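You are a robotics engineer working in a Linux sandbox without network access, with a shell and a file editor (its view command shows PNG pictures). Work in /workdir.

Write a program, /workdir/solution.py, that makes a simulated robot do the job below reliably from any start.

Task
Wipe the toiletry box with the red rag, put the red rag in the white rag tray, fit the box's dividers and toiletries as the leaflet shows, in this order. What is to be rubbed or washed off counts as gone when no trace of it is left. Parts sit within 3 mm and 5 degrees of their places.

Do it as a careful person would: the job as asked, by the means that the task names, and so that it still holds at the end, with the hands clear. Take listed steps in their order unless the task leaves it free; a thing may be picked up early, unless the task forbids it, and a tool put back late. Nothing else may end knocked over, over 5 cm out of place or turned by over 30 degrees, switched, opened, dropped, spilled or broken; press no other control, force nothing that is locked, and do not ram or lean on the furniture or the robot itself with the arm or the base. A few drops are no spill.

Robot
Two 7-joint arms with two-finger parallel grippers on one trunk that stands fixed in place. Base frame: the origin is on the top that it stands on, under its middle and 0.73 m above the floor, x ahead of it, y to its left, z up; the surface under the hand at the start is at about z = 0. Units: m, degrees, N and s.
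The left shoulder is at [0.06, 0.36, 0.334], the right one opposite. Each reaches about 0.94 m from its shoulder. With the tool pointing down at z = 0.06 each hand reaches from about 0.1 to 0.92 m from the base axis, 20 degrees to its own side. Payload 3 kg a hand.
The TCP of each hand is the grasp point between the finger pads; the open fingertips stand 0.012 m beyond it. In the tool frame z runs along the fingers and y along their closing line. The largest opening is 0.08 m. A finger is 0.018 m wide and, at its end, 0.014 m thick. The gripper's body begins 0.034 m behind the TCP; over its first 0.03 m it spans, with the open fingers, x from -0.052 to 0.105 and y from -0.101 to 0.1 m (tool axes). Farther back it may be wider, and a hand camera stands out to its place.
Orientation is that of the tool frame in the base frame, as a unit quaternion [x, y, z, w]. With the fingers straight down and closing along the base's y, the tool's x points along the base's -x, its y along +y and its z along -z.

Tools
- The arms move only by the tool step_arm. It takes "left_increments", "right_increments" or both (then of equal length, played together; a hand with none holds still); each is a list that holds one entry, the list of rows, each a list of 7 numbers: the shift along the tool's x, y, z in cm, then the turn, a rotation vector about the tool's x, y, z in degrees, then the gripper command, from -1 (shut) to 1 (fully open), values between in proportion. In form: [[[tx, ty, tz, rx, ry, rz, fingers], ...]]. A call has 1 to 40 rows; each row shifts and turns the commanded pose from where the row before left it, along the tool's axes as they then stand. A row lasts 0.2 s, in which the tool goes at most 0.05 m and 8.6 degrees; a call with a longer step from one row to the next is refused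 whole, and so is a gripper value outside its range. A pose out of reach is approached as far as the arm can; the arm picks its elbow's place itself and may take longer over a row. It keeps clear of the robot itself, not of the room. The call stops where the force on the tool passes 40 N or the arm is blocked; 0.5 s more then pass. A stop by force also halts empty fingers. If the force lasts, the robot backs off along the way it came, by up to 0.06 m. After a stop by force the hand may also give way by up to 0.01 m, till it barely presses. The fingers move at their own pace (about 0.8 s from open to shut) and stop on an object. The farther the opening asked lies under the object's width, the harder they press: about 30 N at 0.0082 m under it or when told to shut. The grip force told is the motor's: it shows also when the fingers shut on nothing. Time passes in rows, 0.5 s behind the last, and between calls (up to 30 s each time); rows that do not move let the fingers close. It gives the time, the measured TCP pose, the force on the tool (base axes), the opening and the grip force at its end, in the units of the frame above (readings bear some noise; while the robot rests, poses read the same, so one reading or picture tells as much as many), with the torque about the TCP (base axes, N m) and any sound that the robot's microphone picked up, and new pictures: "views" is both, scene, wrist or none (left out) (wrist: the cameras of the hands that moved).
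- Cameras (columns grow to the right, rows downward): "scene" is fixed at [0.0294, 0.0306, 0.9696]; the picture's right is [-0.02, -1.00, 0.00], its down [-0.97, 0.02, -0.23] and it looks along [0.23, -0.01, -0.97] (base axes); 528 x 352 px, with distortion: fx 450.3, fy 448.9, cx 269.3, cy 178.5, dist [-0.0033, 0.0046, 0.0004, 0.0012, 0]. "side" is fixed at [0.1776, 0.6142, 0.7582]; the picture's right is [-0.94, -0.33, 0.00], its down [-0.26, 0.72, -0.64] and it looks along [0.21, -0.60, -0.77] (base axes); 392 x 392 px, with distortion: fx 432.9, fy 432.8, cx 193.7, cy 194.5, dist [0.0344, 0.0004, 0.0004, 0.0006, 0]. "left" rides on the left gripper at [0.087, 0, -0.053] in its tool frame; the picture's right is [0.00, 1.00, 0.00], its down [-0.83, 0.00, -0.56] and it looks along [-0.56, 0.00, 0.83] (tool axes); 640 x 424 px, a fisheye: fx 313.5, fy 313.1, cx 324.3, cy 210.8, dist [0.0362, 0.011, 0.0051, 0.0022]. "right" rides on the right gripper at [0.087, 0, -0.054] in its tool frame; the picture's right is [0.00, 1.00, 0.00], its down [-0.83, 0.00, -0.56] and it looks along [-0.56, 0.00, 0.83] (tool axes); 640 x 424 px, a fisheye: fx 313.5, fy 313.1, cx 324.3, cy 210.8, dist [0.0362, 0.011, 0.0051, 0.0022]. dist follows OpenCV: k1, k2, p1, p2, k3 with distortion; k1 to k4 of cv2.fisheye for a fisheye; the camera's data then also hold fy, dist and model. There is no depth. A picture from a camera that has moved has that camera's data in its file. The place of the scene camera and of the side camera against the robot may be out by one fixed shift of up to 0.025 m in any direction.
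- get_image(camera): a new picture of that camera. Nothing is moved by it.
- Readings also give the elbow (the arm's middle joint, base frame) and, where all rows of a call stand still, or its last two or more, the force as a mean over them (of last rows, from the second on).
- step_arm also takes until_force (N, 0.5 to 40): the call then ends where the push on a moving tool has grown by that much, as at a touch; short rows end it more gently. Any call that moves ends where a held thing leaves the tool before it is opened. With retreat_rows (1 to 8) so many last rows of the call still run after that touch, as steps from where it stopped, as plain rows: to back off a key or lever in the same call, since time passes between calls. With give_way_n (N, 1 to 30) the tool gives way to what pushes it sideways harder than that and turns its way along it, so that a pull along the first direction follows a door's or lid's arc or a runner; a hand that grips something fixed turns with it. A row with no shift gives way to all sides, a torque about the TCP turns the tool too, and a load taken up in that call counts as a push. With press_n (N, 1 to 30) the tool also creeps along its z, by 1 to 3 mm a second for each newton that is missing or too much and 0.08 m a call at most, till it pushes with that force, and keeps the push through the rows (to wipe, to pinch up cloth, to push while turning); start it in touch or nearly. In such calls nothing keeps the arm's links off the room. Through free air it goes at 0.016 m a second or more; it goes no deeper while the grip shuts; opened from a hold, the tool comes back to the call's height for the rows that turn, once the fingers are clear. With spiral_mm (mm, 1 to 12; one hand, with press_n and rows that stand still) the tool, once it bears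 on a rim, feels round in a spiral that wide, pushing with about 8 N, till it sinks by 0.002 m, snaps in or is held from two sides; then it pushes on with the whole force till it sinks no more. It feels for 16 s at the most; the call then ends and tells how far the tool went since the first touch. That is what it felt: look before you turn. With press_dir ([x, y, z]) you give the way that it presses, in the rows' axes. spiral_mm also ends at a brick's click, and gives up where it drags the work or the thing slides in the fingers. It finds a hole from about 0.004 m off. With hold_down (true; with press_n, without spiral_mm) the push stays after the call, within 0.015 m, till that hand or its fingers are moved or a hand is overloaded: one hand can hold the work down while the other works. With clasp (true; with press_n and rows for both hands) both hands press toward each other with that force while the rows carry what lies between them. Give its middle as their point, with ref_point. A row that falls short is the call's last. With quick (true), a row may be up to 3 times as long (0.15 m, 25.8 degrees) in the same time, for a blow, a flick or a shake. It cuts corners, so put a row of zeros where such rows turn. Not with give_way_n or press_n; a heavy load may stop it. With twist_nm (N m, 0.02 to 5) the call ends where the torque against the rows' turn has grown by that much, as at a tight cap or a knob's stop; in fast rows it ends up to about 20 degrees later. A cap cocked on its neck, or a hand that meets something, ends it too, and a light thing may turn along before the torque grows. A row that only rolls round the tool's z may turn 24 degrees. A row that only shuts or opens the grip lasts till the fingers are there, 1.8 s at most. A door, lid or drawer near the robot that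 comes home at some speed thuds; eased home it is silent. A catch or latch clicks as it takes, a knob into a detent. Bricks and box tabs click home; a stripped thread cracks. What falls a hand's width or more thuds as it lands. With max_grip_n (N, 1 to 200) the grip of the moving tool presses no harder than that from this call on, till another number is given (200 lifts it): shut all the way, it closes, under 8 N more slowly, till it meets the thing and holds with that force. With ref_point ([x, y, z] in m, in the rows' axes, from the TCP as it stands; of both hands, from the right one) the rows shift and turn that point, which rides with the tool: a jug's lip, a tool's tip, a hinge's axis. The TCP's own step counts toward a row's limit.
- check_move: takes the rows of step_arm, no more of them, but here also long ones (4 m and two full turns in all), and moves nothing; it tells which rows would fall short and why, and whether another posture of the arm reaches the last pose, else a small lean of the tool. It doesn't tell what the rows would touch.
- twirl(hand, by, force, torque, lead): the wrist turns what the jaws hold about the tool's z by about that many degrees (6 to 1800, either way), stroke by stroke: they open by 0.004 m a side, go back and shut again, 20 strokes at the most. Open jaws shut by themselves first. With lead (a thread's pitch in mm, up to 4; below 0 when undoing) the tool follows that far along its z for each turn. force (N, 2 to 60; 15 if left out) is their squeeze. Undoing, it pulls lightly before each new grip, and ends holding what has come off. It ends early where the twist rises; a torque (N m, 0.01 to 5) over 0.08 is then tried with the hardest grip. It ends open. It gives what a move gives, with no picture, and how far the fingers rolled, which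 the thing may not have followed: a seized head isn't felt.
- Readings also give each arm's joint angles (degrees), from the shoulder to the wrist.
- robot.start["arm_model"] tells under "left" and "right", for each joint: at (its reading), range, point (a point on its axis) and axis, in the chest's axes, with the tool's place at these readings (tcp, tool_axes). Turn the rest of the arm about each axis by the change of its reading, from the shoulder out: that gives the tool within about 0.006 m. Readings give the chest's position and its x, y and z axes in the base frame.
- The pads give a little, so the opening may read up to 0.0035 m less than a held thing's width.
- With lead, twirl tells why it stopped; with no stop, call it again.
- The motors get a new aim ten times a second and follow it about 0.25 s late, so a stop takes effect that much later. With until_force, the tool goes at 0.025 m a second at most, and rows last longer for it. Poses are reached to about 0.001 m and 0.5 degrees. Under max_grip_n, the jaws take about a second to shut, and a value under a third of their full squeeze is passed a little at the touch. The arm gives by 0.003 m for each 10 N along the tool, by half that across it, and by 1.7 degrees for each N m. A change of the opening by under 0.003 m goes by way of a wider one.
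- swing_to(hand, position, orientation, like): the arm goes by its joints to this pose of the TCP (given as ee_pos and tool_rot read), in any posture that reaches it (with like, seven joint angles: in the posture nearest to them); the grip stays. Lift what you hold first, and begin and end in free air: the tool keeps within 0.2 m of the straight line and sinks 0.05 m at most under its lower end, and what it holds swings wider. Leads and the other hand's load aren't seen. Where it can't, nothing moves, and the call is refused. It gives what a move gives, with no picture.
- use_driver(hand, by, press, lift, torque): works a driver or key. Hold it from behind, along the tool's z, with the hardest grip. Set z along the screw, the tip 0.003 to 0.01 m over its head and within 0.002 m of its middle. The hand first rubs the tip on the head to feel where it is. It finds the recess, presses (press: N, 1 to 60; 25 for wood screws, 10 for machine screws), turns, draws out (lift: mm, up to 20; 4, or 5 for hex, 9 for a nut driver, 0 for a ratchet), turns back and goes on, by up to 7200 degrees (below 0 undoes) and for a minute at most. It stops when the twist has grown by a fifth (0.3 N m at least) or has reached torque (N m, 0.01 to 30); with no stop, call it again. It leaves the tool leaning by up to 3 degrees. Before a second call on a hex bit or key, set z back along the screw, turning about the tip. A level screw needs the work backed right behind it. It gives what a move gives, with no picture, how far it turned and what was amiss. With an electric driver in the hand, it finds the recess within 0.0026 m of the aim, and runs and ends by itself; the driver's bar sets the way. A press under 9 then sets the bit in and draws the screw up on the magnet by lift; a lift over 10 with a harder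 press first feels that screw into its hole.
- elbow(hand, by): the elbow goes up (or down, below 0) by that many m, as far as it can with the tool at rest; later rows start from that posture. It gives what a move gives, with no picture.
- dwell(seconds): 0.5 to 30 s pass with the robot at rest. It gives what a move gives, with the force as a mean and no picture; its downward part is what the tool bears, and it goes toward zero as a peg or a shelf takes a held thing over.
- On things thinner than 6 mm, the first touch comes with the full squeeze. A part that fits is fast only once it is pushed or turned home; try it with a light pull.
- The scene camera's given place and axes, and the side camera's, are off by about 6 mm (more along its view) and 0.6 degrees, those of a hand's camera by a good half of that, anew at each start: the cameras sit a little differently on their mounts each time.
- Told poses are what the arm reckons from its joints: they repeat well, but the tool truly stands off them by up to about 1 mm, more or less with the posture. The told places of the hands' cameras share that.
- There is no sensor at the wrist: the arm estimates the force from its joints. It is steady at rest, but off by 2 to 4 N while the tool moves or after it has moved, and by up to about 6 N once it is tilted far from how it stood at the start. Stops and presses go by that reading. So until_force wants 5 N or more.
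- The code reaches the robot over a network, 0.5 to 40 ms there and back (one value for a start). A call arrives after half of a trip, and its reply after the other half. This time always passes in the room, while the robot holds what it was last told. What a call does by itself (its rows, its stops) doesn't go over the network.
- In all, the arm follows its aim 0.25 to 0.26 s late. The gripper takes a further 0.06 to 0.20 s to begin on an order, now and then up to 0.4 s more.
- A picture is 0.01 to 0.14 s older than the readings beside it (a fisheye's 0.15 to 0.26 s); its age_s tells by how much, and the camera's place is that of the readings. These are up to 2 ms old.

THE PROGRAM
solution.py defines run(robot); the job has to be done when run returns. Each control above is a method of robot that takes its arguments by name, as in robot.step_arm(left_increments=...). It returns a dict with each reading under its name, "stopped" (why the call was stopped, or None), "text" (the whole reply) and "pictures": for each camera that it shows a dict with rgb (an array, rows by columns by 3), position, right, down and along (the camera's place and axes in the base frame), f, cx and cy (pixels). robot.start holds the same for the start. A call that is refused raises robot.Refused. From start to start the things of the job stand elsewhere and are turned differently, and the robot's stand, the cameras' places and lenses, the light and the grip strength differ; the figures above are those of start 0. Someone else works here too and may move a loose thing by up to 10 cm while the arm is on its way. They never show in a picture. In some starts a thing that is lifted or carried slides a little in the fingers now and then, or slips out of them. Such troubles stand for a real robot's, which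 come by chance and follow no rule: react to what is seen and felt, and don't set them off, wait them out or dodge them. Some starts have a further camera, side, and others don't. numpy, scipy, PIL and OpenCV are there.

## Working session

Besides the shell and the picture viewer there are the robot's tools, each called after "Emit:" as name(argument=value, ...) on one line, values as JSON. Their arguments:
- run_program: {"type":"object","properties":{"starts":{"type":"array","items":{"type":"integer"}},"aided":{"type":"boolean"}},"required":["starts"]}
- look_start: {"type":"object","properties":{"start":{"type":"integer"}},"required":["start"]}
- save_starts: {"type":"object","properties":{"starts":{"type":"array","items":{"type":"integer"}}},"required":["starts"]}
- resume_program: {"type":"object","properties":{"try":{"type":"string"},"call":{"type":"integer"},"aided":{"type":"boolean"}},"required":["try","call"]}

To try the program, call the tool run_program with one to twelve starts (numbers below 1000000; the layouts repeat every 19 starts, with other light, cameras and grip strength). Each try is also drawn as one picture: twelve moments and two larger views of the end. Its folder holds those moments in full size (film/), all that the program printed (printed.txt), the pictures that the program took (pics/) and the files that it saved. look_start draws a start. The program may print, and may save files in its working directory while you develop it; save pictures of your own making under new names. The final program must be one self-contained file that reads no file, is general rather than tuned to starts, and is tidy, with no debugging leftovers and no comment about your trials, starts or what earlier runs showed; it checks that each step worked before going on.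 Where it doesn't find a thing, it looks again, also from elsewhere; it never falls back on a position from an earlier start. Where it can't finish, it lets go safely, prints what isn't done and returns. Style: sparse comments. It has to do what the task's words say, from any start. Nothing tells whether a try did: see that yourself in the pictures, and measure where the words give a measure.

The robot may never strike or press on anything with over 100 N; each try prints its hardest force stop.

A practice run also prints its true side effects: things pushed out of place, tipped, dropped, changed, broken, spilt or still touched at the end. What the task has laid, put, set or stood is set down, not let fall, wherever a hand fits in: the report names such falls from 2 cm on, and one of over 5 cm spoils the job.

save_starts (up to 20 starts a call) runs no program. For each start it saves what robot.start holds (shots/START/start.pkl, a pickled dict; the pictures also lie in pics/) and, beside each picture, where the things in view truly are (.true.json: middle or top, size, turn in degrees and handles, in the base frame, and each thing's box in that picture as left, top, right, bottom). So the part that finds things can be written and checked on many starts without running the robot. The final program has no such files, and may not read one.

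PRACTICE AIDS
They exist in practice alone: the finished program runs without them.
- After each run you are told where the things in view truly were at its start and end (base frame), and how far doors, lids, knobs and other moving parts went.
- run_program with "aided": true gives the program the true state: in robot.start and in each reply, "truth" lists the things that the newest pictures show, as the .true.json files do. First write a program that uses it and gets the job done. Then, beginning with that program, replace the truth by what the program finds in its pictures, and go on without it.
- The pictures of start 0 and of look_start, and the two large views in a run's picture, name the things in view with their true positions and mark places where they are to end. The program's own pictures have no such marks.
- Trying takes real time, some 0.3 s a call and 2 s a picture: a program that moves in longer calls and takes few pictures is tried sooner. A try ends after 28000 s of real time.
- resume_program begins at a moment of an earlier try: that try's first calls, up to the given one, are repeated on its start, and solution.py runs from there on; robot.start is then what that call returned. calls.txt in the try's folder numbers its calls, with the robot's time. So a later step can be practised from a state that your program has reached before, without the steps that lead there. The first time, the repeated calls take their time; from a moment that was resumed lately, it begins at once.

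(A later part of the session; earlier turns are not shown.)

```bash
cd /workdir && ls && wc -l src/*.py && cat src/a_head.py src/b_arm.py src/c_space.py
```

```text
data.py
dbg.py
ex1_body.py
ex2_body.py
ex3_body.py
ex4_body.py
ex5_body.py
ex6_body.py
ex7_body.py
exp_a.py
exp_b.py
exp_collect.py
exp_dbg.py
exp_div.py
exp_post.py
explib.py
fitgeo.py
floor.py
mont.py
off.py
off2.py
off3.py
pics
prep.py
rep.py
runs
shots
showlog.py
solution.py
src
start0
t1.py
t_sol.py
test_vis.py
tune.py
v
vis0.py
vis1.py
   56 src/a_head.py
  130 src/b_arm.py
   65 src/c_space.py
  119 src/d_shot.py
  251 src/e_things.py
  145 src/f_find.py
  152 src/g_scene.py
  121 src/h_hands.py
   64 src/i_watch.py
  111 src/j_wipe.py
  205 src/k_fit.py
 1419 total
"""Wipe the toiletry box, put the rag in its tray, then fit the dividers and the toiletries.

Lengths are in metres and angles in degrees. A hand pose is (x, y, z, yaw, pitch, roll):
at zero angles the fingers point down and the hand camera is on the robot's side.
"""
from collections import namedtuple
from contextlib import suppress
from itertools import combinations, groupby

import cv2
import numpy as np
from scipy import ndimage
from scipy.spatial.transform import Rotation

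X, Y, Z = np.eye(3)
CAMERA = np.array([0.087, 0.0, -0.053])
CAMERA_PITCH = 34.0


class Failure(Exception):
    pass


def wrap(angle, period=360.0):
    return (angle + period / 2) % period - period / 2


def unit(v):
    return v / np.maximum(np.linalg.norm(v, axis=-1, keepdims=True), 1e-12)


def turn(yaw):
    c, s = np.cos(np.radians(yaw)), np.sin(np.radians(yaw))
    return np.array([[c, -s, 0], [s, c, 0], [0, 0, 1]])


def axes(pose):
    return Rotation.from_euler('ZYX', np.asarray(pose)[..., 3:], degrees=True).as_matrix() * [-1, 1, -1]


def pose_at(point, yaw, pitch=0.0, roll=0.0):
    return np.array([*point, yaw, pitch, roll], float)


def shifted(pose, by):
    return np.concatenate([pose[..., :3] + by, pose[..., 3:]], -1)


def between(way, step, angle):
    """Poses along the waypoints, the first one left out."""
    poses = []
    for a, b in zip(way, way[1:]):
        n = max(1, np.linalg.norm(b[:3] - a[:3]) / step, np.linalg.norm(b[3:] - a[3:]) / angle)
        poses += list(np.linspace(a, b, int(np.ceil(n)) + 1)[1:])
    return np.array(poses)


class Arm:
    def __init__(self, robot, side):
        self.robot, self.side, self.state = robot, side, robot.start
        self.model = {k: np.array(v, float) for k, v in robot.start['arm_model'][side].items()}
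        self.chest = np.array(robot.start['chest position'])
        self.shoulder = self.model['point'][0] + self.chest
        self.sign = 1 if side == 'left' else -1
        self.opening, self.load = 0.08, None
        self.mount = np.zeros(6)
        self.table_colour = np.array([90.0, 100, 92])
        self.angles = np.zeros(3)
        self.resync()

    def read(self, name):
        return np.array(self.state[f'{self.side}_{name}'], float)

    @property
    def position(self):
        return self.read('ee_pos')

    @property
    def rotation(self):
        return Rotation.from_quat(self.read('tool_rot')).as_matrix()

    @property
    def width(self):
        return float(self.read('gripper_width'))

    @property
    def pose(self):
        return np.concatenate([self.position, self.angles])

    def resync(self):
        angles = Rotation.from_matrix(self.rotation * [-1, 1, -1]).as_euler('ZYX', degrees=True)
        self.angles = self.angles + wrap(angles - self.angles)

    def azimuth(self, points):
        d = np.asarray(points)[..., :2] - self.shoulder[:2]
        return np.degrees(np.arctan2(d[..., 1], d[..., 0]))

    def unwound(self, poses):
        """The same poses with the yaw counted within the wrist's range."""
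        poses = np.array(poses, float)
        middle = self.azimuth(poses) - 45 * self.sign
        poses[..., 3] = middle + wrap(poses[..., 3] - middle)
        return poses

    def joints(self, poses):
        """Joint angles with the elbow up, and their least distance from a limit."""
        poses, m = np.atleast_2d(poses), self.model
        goal, want = poses[:, :3] - self.chest, axes(poses)
        azimuth = self.azimuth(poses[:, :3] - 0.2 * want[:, :, 2])
        q = np.tile([0.0, 0, 0, 135, 0, 55, 0], (len(poses), 1))
        q[:, 0], q[:, 6] = -self.sign * azimuth, self.sign * (poses[:, 3] - azimuth)
        free = [0, 1, 3, 4, 5, 6]
        for _ in range(18):
            rot, shift, lines = np.tile(np.eye(3), (len(q), 1, 1)), np.zeros((len(q), 3)), []
            for axis, point, angle in zip(unit(m['axis']), m['point'], (q - m['at']).T):
                lines.append((rot @ axis, rot @ point + shift))
                rot = rot @ Rotation.from_rotvec(np.radians(angle)[:, None] * axis).as_matrix()
                shift = lines[-1][1] - rot @ point
            tcp = rot @ m['tcp'] + shift
            twist = Rotation.from_matrix(want @ (rot @ m['tool_axes'].T).transpose(0, 2, 1)).as_rotvec()
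            error = np.hstack([goal - tcp, 0.3 * twist])
            jac = np.stack([np.hstack([np.cross(a, tcp - p), 0.3 * a]) for a, p in lines], -1)[:, :, free]
            normal = jac.transpose(0, 2, 1) @ jac + 2e-4 * np.eye(6)
            change = np.degrees(np.linalg.solve(normal, jac.transpose(0, 2, 1) @ error[..., None])[..., 0])
            q[:, free] += change / np.maximum(1, abs(change).max(1, keepdims=True) / 25)
        low, high = m['range'].T + [[10, 0, 0, 35, 50, 36, 10], [-10, 0, 0, 0, -50, 0, -10]]
        forearm = np.linspace(lines[3][1], lines[5][1], 8)
        from_post = np.linalg.norm(forearm[..., :2] + [0.018, 0], axis=-1).min(0)
        margin = np.minimum(np.minimum(q - low, high - q).min(1), (from_post - 0.105) * 300)
        return q, np.where(np.linalg.norm(error, axis=1) < 0.003, margin, -90)

    def rows(self, poses):
        p, rot, rows = self.position, self.rotation, []
        for pose, new in zip(poses, axes(poses)):
            twist = Rotation.from_matrix(rot.T @ new).as_rotvec(degrees=True)
            rows.append([*(100 * rot.T @ (pose[:3] - p)), *twist, self.opening / 0.04 - 1])
            p, rot = pose[:3], new
        return np.array(rows).tolist()

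    def can_follow(self, way):
        poses = between([self.pose, *way], 0.12, 30.0)
        try:
            reply = self.robot.check_move(**{f'{self.side}_increments': [self.rows(poses)]})
        except self.robot.Refused:
            return False
        return f'{self.side} hand would fall short' not in reply

    def play(self, rows, **options):
        for i in range(0, len(rows), 40):
            self.state = self.robot.step_arm(**{f'{self.side}_increments': [rows[i:i + 40]]}, **options)
            if self.state['stopped']:
                break
        return self.state['stopped']

    def rest(self, count, **options):
        return self.play([[0, 0, 0, 0, 0, 0, self.opening / 0.04 - 1]] * count, **options)

    def move(self, *way, step=0.04, rest=0, **options):
        """Goes through the poses and returns why it stopped early, if it did."""
        poses = between([self.pose, *way], step, 7.0)
        stopped = self.play(self.rows(np.vstack([poses] + [poses[-1:]] * rest)), **options)
        self.angles = poses[-1, 3:].copy()
        if np.degrees(Rotation.from_matrix(self.rotation.T @ axes(poses[-1])).magnitude()) > 1.4:
            self.resync()
            self.angles = self.unwound(self.pose)[3:] if stopped else self.angles
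        return stopped

    def settle(self, pose, within=0.0006):
        for _ in range(3):
            twist = np.degrees(Rotation.from_matrix(self.rotation.T @ axes(pose)).magnitude())
            if np.linalg.norm(self.position - pose[:3]) < within and twist < 500 * within:
                break
            self.move(pose, step=0.01)

    def set_fingers(self, opening):
        self.opening = float(np.clip(opening, 0, 0.08))
        self.rest(2)

    def lift_elbow(self):
        try:
            self.state = self.robot.swing_to(hand=self.side, position=self.position.tolist(),
                                             orientation=self.read('tool_rot').tolist(),
                                             like=self.joints(self.pose)[0][0].tolist())
        except self.robot.Refused:
            pass


def shell(low, high, pitch):
    """Points on the faces of a block."""
    lines = [np.linspace(a, b, int(np.ceil((b - a) / pitch)) + 1) for a, b in zip(low, high)]
    grid = np.stack(np.meshgrid(*lines), -1).reshape(-1, len(low))
    return grid[(np.isclose(grid, low) | np.isclose(grid, high)).any(1)]


def tube(radius, low, high, pitch):
    around = np.linspace(0, 2 * np.pi, int(2 * np.pi * radius / pitch) + 1, endpoint=False)
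    a, z = np.meshgrid(around, np.linspace(low, high, int((high - low) / pitch) + 2))
    return np.stack([radius * np.cos(a), radius * np.sin(a), z], -1).reshape(-1, 3)


HAND_BODY = np.vstack([
    shell([-0.022, -0.104, -0.06], [0.022, 0.104, -0.035], 0.015),
    shell([-0.031, -0.104, -0.11], [0.031, 0.104, -0.06], 0.025),
    shell([-0.053, -0.019, -0.083], [-0.029, 0.019, -0.046], 0.015),
    shell([0.075, -0.018, -0.09], [0.113, 0.018, -0.049], 0.015),
    shell([0.03, -0.015, -0.097], [0.075, 0.015, -0.066], 0.016),
    shell([-0.03, -0.095, -0.155], [0.03, 0.095, -0.13], 0.04),
    tube(0.05, -0.16, -0.11, 0.03),
    tube(0.065, -0.3, -0.19, 0.045),
])


def finger_points(opening):
    w = opening / 2
    finger = np.vstack([shell([-0.009, w, -0.008], [0.009, w + 0.014, 0.012], 0.007),
                        shell([-0.01, w + 0.004, -0.022], [0.01, w + 0.021, -0.009], 0.01),
                        shell([-0.011, w + 0.004, -0.035], [0.011, w + 0.026, -0.023], 0.012)])
    return np.vstack([finger, finger * [1, -1, 1]])


def carried(poses, points):
    poses = np.atleast_2d(poses)
    return poses[:, None, :3] + points @ axes(poses).transpose(0, 2, 1)


def prism(centre, yaw, half_x, half_y, top, radius=0.0):
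    return centre[0], centre[1], yaw, half_x, half_y, top, radius


def distance(points, prisms, most=0.04):
    """Signed distance from each point to the nearest of some upright prisms, up to a limit."""
    flat = points.reshape(-1, 3)
    best = np.full(len(flat), float(most))
    for x, y, yaw, half_x, half_y, top, radius in prisms:
        bound = abs(turn(yaw)[:2, :2]) @ [half_x, half_y] + radius + most
        near = np.flatnonzero((flat[:, 2] < top + most) & (abs(flat[:, 0] - x) < bound[0])
                              & (abs(flat[:, 1] - y) < bound[1]))
        local = abs((flat[near, :2] - [x, y]) @ turn(yaw)[:2, :2])
        a, b, up = local[:, 0] - half_x, local[:, 1] - half_y, flat[near, 2] - top
        side = np.hypot(np.maximum(a, 0), np.maximum(b, 0)) + np.minimum(np.maximum(a, b), 0) - radius
        gap = np.hypot(np.maximum(side, 0), np.maximum(up, 0)) + np.minimum(np.maximum(side, up), 0)
        best[near] = np.minimum(best[near], gap)
    return best.reshape(points.shape[:-1])


# The wall behind the table, the trunk and the feet of the arms.
FIXTURES = [prism([1.178, 0], 0, 0.5, 2, 2), prism([0, 0], 0, 0, 0, 0.035, 0.053),
            prism([-0.01, 0], 0, 0.075, 0.031, 0.098), prism([-0.018, 0], 0, 0, 0, 2, 0.018),
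            *(prism([0.02, y], 0, 0.04, 0, top, radius) for y in (-0.36, 0.36)
              for top, radius in ((0.1, 0.076), (0.42, 0.066))),
            *(prism([0, y], 0, 0.09, 0.097, 0.03) for y in (-0.36, 0.36))]
```

```bash
cd /workdir && cat src/d_shot.py src/e_things.py
```

```text
def ramp(value, low, high):
    return np.clip((value - low) / (high - low), 0, 1)


# Mixes of red, green and blue in which a thing stands out bright; 'any' is for edges of either sense.
CHANNELS = {'grey': [0.45, 0.4, 0.15], 'any': [0.4, 0.35, 0.25], 'white': [0.2, 0, 0.8], 'orange': [1, 0, -1],
            'green': [-1, 2, -1], 'pink': [0.8, -2, 1.2]}

# From 0 to 1, given log(red / green), log(blue / green) and the brightness against the table's.
LIKENESS = {
    'table': lambda r, b, v: (abs(r + b + 0.19) < 0.09) & (abs(r - b + 0.02) < 0.13) & (v > 0.25),
    'plywood': lambda r, b, v: ramp(v, 0.75, 1.4) * ramp(r - b, 0.12, 0.22) * ramp(r - b, 0.6, 0.45),
    'white': lambda r, b, v: ramp(v, 0.7, 1.2) * ramp(np.hypot(r, b), 0.12, 0.07),
    'orange': lambda r, b, v: ramp(r - b, 0.38, 0.6) * ramp(b, -0.1, -0.2) * ramp(v, 0.3, 0.5),
    'green': lambda r, b, v: ramp(r + b, -0.3, -0.5) * ramp(r, -0.1, -0.2),
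    'pink': lambda r, b, v: ramp(b, 0.03, 0.08) * ramp(r, 0.03, 0.08) * ramp(r - b, 0.3, 0.2),
    'red': lambda r, b, v: ramp(r, 0.3, 0.45) * ramp(b, -0.25, -0.15),
}


class Shot:
    """A hand camera's picture, white-balanced on the table."""

    def __init__(self, picture, arm):
        self.arm, self.pose, self.channels = arm, arm.pose, {}
        self.lens = picture['dist']
        self.focal = np.array([picture['f'], picture['fy']])
        self.centre = np.array([picture['cx'], picture['cy']])
        self.told_origin = np.array(picture['position'], float)
        frame = np.array([picture['right'], picture['down'], picture['along']]).T
        self.told_frame = Rotation.from_matrix(frame).as_matrix()
        self.place()
        self.tcp, self.tool = arm.position, arm.rotation
        self.size = np.array(picture['rgb'].shape[1::-1])
        self.open = self.unblocked(arm.width)
        self.balance(picture['rgb'].astype(np.float32))

    def place(self, nudge=np.zeros(6)):
        mount = self.arm.mount
        self.origin = self.told_origin + self.told_frame @ mount[:3] + nudge[:3]
        self.frame = (Rotation.from_rotvec(nudge[3:]).as_matrix() @ self.told_frame
                      @ Rotation.from_rotvec(mount[3:]).as_matrix())

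    def bend(self, angle):
        k, a2 = self.lens, angle * angle
        return 1 + a2 * (k[0] + a2 * (k[1] + a2 * (k[2] + a2 * k[3])))

    def project(self, points):
        local = (points - self.origin) @ self.frame
        radius = np.hypot(local[..., 0], local[..., 1]) + 1e-12
        angle = np.arctan2(radius, local[..., 2])
        return local[..., :2] * (angle * self.bend(angle) / radius)[..., None] * self.focal + self.centre

    def rays(self, pixels):
        flat = (pixels - self.centre) / self.focal
        angle = radius = np.linalg.norm(flat, axis=-1, keepdims=True) + 1e-12
        for _ in range(8):
            angle = radius / self.bend(angle)
        return np.concatenate([flat / radius * np.sin(angle), np.cos(angle)], -1) @ self.frame.T

    def on_level(self, pixels, height):
        rays = self.rays(pixels)
        return self.origin + rays * ((height - self.origin[2]) / np.minimum(rays[..., 2], -1e-3))[..., None]

    def pick(self, image, pixels, mode=cv2.INTER_LINEAR):
        flat = np.clip(pixels.reshape(-1, 2), -99, 2000).astype(np.float32)
        padded = np.vstack([flat, np.zeros((-len(flat) % 1024, 2), np.float32)]).reshape(-1, 1024, 2)
        values = cv2.remap(np.asarray(image, np.float32), padded, None, mode)
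        return values.reshape(-1, *image.shape[2:])[:len(flat)].reshape(*pixels.shape[:-1], *image.shape[2:])

    def sample(self, image, points):
        return self.pick(image, self.project(points))

    def sees(self, points):
        return self.sample(self.open, points) > 0.99

    def outline(self, points, grow=0):
        mask = np.zeros(self.size[::-1], np.uint8)
        hull = cv2.convexHull(np.int32(np.clip(self.project(points), -3000, 3000)))
        cv2.fillConvexPoly(mask, hull, 1)
        if grow:
            cv2.polylines(mask, [hull], True, 1, 2 * grow)
        return mask > 0

    def unblocked(self, width):
        free = np.zeros(self.size[::-1], bool)
        free[3:-3, 3:-3] = True
        fingers = finger_points(width)
        for side in (fingers[fingers[:, 1] > 0], fingers[fingers[:, 1] < 0]):
            for part in (side[side[:, 2] > -0.015], side[side[:, 2] < -0.007]):
                free &= ~self.outline(self.tcp + part @ self.tool.T, 7)
        columns, rows = np.meshgrid(np.arange(self.size[0]), np.arange(self.size[1]))
        u, v = (columns - self.centre[0]) / self.focal[0], (rows - self.centre[1]) / self.focal[1]
        return free & (v < 0.6 - 0.17 * u * u) & (np.hypot(u, v) < 1.14)

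    def balance(self, rgb):
        smooth = cv2.GaussianBlur(rgb, (0, 0), 1.2) + 4
        pixels = np.stack(np.meshgrid(np.arange(0, self.size[0], 4), np.arange(0, self.size[1], 4)), -1).reshape(-1, 2)
        ground = self.on_level(pixels, 0)
        colours = smooth[pixels[:, 1], pixels[:, 0]]
        tint = np.log(colours[:, ::2] / colours[:, 1:2])
        table = (self.open[pixels[:, 1], pixels[:, 0]] & (abs(ground[:, 0] - 0.25) < 0.3) & (abs(ground[:, 1]) < 0.6)
                 & (tint.sum(1) < -0.11) & (tint.min(1) > -0.3) & (tint.max(1) < 0.05) & (colours[:, 1] > 35))
        if table.sum() > 200:
            self.arm.table_colour = np.median(colours[table], 0)
        gain = np.float32([90, 100, 92] / self.arm.table_colour)
        self.rgb, smooth = rgb * gain, smooth * gain
        self.light = smooth[..., 1] / 100
        self.red, self.blue = np.log(smooth[..., 0] / smooth[..., 1]), np.log(smooth[..., 2] / smooth[..., 1])

    def channel(self, name):
        if name not in self.channels:
            self.channels[name] = cv2.GaussianBlur(self.rgb @ np.float32(CHANNELS[name]), (0, 0), 0.6)
        return self.channels[name]

    def likeness(self, name):
        return np.float32(LIKENESS[name](self.red, self.blue, self.light))


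def line(a, b, count):
    return np.array(a, float) + np.outer((np.arange(count) + 0.5) / count, np.subtract(b, a))


def ring(radius, count=24):
    a = np.linspace(0, 2 * np.pi, count, endpoint=False)
    return radius * np.stack([np.cos(a), np.sin(a), 0 * a], -1)


def frame_of(half_x, half_y, pitch=0.003):
    return shell([-half_x, -half_y], [half_x, half_y], pitch)


def edge(a, b, inward, count, channel='grey'):
    """Samples of a straight edge: points, tangents, ways to the bright side, channel."""
    return line(a, b, count), np.tile(unit(np.subtract(b, a)), (count, 1)), np.tile(inward, (count, 1)), channel


def cylinder_outline(eye, radius, low, high, channel, ends=(True, True)):
    out = ring(1, 36)
    facing = out @ eye > radius
    edges = []
    for wanted, height, arc in zip(ends, (low, high), (facing == (eye[2] > low), facing != (eye[2] > high))):
        if wanted:
            edges.append((out[arc] * radius + Z * height, np.cross(Z, out[arc]), -out[arc], channel))
    away = np.hypot(*eye[:2])
    if away > 2 * radius:
        for side in (-1, 1):
            n = turn(side * np.degrees(np.arccos(radius / away))) @ [*eye[:2] / away, 0]
            edges.append(edge(n * radius + Z * low, n * radius + Z * high, -n, int((high - low) / 0.0025), channel))
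    return edges


class Grip(namedtuple('Grip', 'twist pitch height offset width merit')):
    def pose(self, position, yaw):
        return pose_at(position + turn(yaw + self.twist) @ [-self.offset, 0, self.height], yaw + self.twist, self.pitch)


class Thing:
    """A rigid thing with its origin under its middle.

    Blocks are (low corner, high corner); holds are (twist, height, offset toward the camera, width, merit).
    """
    PITCH_COST = 0.08
    is_round = False
    foot = drop = 0.0
    yaws = [0]
    least_score = 0.5
    symmetry = 15

    def __init__(self, name):
        self.name, self.position, self.rotation = name, None, np.eye(3)

    def put(self, position, yaw=0.0):
        self.position, self.rotation = np.array(position, float), turn(yaw)

    @property
    def yaw(self):
        return np.degrees(np.arctan2(self.rotation[1, 0], self.rotation[0, 0]))

    def world(self, points):
        return self.position + np.asarray(points) @ self.rotation.T

    def local(self, points):
        return (points - self.position) @ self.rotation

    def surface(self):
        if self.is_round:
            return np.vstack([tube(high[0], low[2], high[2], 0.01) for low, high in self.blocks])
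        return np.vstack([shell(low, high, 0.01) for low, high in self.blocks])

    def prisms(self):
        if self.rotation[2, 2] < 0.98:
            points = self.world(self.surface())
            centre, (a, b), yaw = cv2.minAreaRect(np.float32(points[:, :2]))
            return [prism(centre, yaw, a / 2, b / 2, points[:, 2].max())]
        parts = []
        for low, high in np.array(self.blocks):
            half, top = (high - low) / 2, self.position[2] + high[2]
            size = (0, 0, top, half[0]) if self.is_round else (half[0], half[1], top)
            parts.append(prism(self.world((low + high) / 2), self.yaw, *size))
        return parts

    def grips(self):
        own = [prism([0, 0], 0, *((0, 0, high[2], high[0]) if self.is_round else high)) for _, high in self.blocks]
        grips = [Grip(twist, pitch, height, offset, width, merit - self.PITCH_COST * abs(pitch - 8))
                 for twist, height, offset, width, merit in self.holds for pitch in (0, 10, -10, 20, -20, 32, 44)]
        return [g for g in grips if distance(carried(g.pose(0 * Z, 0), HAND_BODY), own).min() > 0.0015]

    def hides(self, points, eye):
        blocks, start = np.array(self.blocks), self.local(points)[:, None]
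        ray = self.local(eye) - start
        ray = np.where(abs(ray) < 1e-9, 1e-9, ray)
        a, b = (blocks[:, 0] + 2e-4 - start) / ray, (blocks[:, 1] - 2e-4 - start) / ray
        enter, leave = np.minimum(a, b).max(-1), np.maximum(a, b).min(-1)
        return ((enter < leave) & (leave > 0) & (enter < 1)).any(1)


def column(half, low, high):
    return [-half, -half, low], [half, half, high]


class Box(Thing):
    """x runs along the box and +y points at its tall wall."""
    L, W, INNER_L, INNER_W, SLOT_END = 0.115, 0.075, 0.103, 0.063, 0.066
    FLOOR, RIM, TALL, SLOT_X, SLOT_HALF = 0.006, 0.05, 0.08, 0.03435, 0.0036
    blocks = [([-L, -W, 0], [L, -INNER_W, RIM]), ([-L, INNER_W, 0], [L, W, RIM]), ([-L, SLOT_END, 0], [L, W, TALL]),
              ([-L, -W, 0], [-INNER_L, W, RIM]), ([INNER_L, -W, 0], [L, W, RIM])]
    yaws = range(0, 360, 3)
    symmetry = 360
    least_score = 0.35

    def pattern(self):
        low_rim = frame_of(0.109, 0.069)
        beside = np.vstack([frame_of(0.123, 0.083), frame_of(0.095, 0.055)])
        return [('plywood', self.RIM, low_rim[low_rim[:, 1] < 0.055], 0.7),
                ('plywood', self.RIM, beside[beside[:, 1] < 0.04], -0.6),
                ('plywood', self.TALL, line([-0.113, 0.0705], [0.113, 0.0705], 70), 0.3),
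                ('plywood', self.TALL, line([-0.113, 0.083], [0.113, 0.083], 70), -0.2)]

    def edges(self, eye, fine):
        L, W, l, w, wall, rim, tall = self.L, self.W, self.INNER_L, self.INNER_W, self.SLOT_END, self.RIM, self.TALL
        floor, slot, half = self.FLOOR, self.SLOT_X, self.SLOT_HALF
        edges = [edge([-L, -W, rim], [L, -W, rim], Y, 36), edge([-L, W, tall], [L, W, tall], -Y, 30),
                 edge([-L, wall, tall], [L, wall, tall], Y, 30)]
        edges += [edge([s * L, -W, rim], [s * L, w, rim], -s * X, 24) for s in (-1, 1)]
        for a, b in ((0.003 - l, -slot - 0.006), (0.006 - slot, slot - 0.006), (slot + 0.006, l - 0.003)):
            edges.append(edge([a, -w, rim], [b, -w, rim], -Y, 8))
            if fine:
                edges.append(edge([a, wall, rim], [b, wall, rim], -Y, 6))
                edges += [edge([a, s * w, floor], [b, s * w, floor], -s * Y, 4) for s in (-1, 1)]
        for s, t in ((-1, -1), (-1, 1), (1, -1), (1, 1)):
            edges.append(edge([s * l, t * 0.006, rim], [s * l, t * 0.06, rim], s * X, 8))
            if fine:
                edges.append(edge([s * l, t * 0.007, floor], [s * l, t * 0.06, floor], -s * X, 4))
                if t * (eye[1] - t * half) > -0.004:
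                    edges.append(edge([s * l, t * half, floor + 0.004], [s * l, t * half, rim - 0.003], t * Y, 5))
                for u in (-1, 1):
                    x = t * slot + u * half
                    if u * (eye[0] - x) > -0.004:
                        edges.append(edge([x, s * w, floor + 0.004], [x, s * w, rim - 0.003], u * X, 5))
        return edges


class Divider(Thing):
    HEIGHT, HALF = 0.044, 0.003
    foot = 0.008
    yaws = range(0, 180, 3)
    least_score = 0.3
    symmetry = 180
    width, height = 2 * HALF, HEIGHT
    PITCH_COST = 0.3
    holds = [(0, height, offset, 0.006, merit - 250 * abs(offset - 0.012))
             for height, merit in ((0.032, 0), (0.038, -6), (0.042, -15)) for offset in (0, 0.014, -0.014, 0.03, -0.03)]

    def __init__(self, name, length):
        super().__init__(name)
        self.reach, self.is_short = length / 2, length < 0.17
        self.drop = 0.0 if self.is_short else 0.005
        self.blocks = [([-self.reach, -self.HALF, 0], [self.reach, self.HALF, self.HEIGHT])]

    def pattern(self):
        def strip(a, b, y=0.0):
            return line([a, y], [b, y], int((b - a) / 0.002))

        top, r = self.foot + self.HEIGHT, self.reach
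        return [('plywood', top, strip(-r, r), 0.6),
                ('plywood', top, np.vstack([strip(-r, 0.02 - r), strip(r - 0.02, r)]), 0.4),
                ('plywood', top, np.vstack([strip(-r, r, 0.01), strip(-r, r, -0.01)]), -0.7),
                ('plywood', top, np.vstack([strip(-r - 0.025, -r - 0.004), strip(r + 0.004, r + 0.025)]), -0.8)]

    def edges(self, eye, fine):
        r, h, top = self.reach, self.HALF, self.HEIGHT
        # From close by, the hand's shadow can make it darker than what lies behind it.
        close = eye[2] < top + 0.14
        sense, edges = 'any' if close else 'grey', []
        for s in (-1, 1):
            edges += [edge([s * 0.006, t * h, top], [s * (r - 0.002), t * h, top], -t * Y, 16, sense) for t in (-1, 1)]
            edges.append(edge([s * r, -h / 2, top], [s * r, h / 2, top], -s * X, 4, sense))
            if self.is_short and (close or fine) and s * eye[0] > -0.02:
                edges.append(edge([s * 0.0036, -h / 2, top], [s * 0.0036, h / 2, top], s * X, 3))
            if close and s * eye[0] > r + 0.008 and abs(eye[1]) < h:
                edges += [edge([s * r, t * h, 0.002], [s * r, t * h, top - 0.002], -t * Y, 6, sense) for t in (-1, 1)]
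                edges.append(edge([s * r, -h / 2, 0], [s * r, h / 2, 0], Z, 4, sense))
        return edges


class Balm(Thing):
    is_round, width, height = True, 0.046, 0.068
    blocks = [column(0.023, 0, 0.068)]
    holds = [(0, 0.0605, 0, 0.046, 0), (0, 0.064, 0, 0.046, -1.5)]

    def pattern(self):
        disc = np.vstack([ring(0.018), ring(0.01, 12)])
        return [('orange', 0.068, disc, 0.6), ('orange', 0.048, disc, 0.4), ('orange', 0.068, ring(0.031), -0.5)]

    def edges(self, eye, fine):
        return (cylinder_outline(eye, 0.0227, 0.054, 0.0665, 'orange', (False, True))
                + cylinder_outline(eye, 0.0221, 0.0438, 0.047, 'orange', (True, False)))


class Lotion(Thing):
    is_round, width, height = True, 0.038, 0.11
    blocks = [column(0.019, 0, 0.086), column(0.011, 0.086, 0.11)]
    holds = [(0, 0.078, 0, 0.038, 0), (0, 0.081, 0, 0.038, -1.5), (0, 0.104, 0, 0.022, -12)]

    def pattern(self):
        return [('green', 0.074, ring(0.0155), 0.65), ('white', 0.11, ring(0.006, 12), 0.35),
                ('green', 0.074, ring(0.03), -0.3)]

    def edges(self, eye, fine):
        return (cylinder_outline(eye, 0.0107, 0.0915, 0.109, 'white')
                + cylinder_outline(eye, 0.0185, 0.059, 0.08, 'green'))


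class Toner(Thing):
    width, height = 0.035, 0.138
    blocks = [column(0.0175, 0, 0.1045), column(0.0105, 0.1045, 0.118), column(0.0077, 0.118, 0.138)]
    holds = [(0, 0.088, -0.003, 0.035, 0), (0, 0.1055, 0, 0.035, -5),
             *((twist, 0.1195, 0, 0.021, -10) for twist in range(0, 90, 15))]
    yaws = range(0, 90, 15)
    symmetry = 90

    def pattern(self):
        return [('pink', 0.1, frame_of(0.014, 0.014), 0.45), ('pink', 0.06, frame_of(0.015, 0.015), 0.3),
                ('white', 0.136, ring(0.004, 8), 0.25), ('pink', 0.1, frame_of(0.023, 0.023), -0.3)]

    def edges(self, eye, fine):
        half, top = 0.0171, 0.102
        edges = cylinder_outline(eye, 0.0072, 0.125, 0.1375, 'white', (False, True))
        for n in ring(1, 4):
            t = np.cross(Z, n)
            if (n @ eye > half) != (eye[2] > top):
                edges.append(edge(n * half - t * 0.013 + Z * top, n * half + t * 0.013 + Z * top, -n, 10, 'pink'))
            if (n @ eye > half) != (t @ eye > half):
                corner = (n + t) * 0.01635
                edges.append(edge(corner + Z * 0.045, corner + Z * 0.098, -unit(n + t), 10, 'pink'))
        return edges


class Tray(Thing):
    blocks = [([-0.09, -0.07, 0], [0.09, 0.07, 0.025])]
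    yaws = range(0, 180, 3)
    symmetry = 180
    least_score = 0.6

    def pattern(self):
        return [('white', 0.022, frame_of(0.083, 0.063), 0.4), ('white', 0.01, frame_of(0.05, 0.035), 0.3),
                ('white', 0.022, frame_of(0.098, 0.078), -0.3), ('table', 0.022, frame_of(0.098, 0.078), 0.3)]
```

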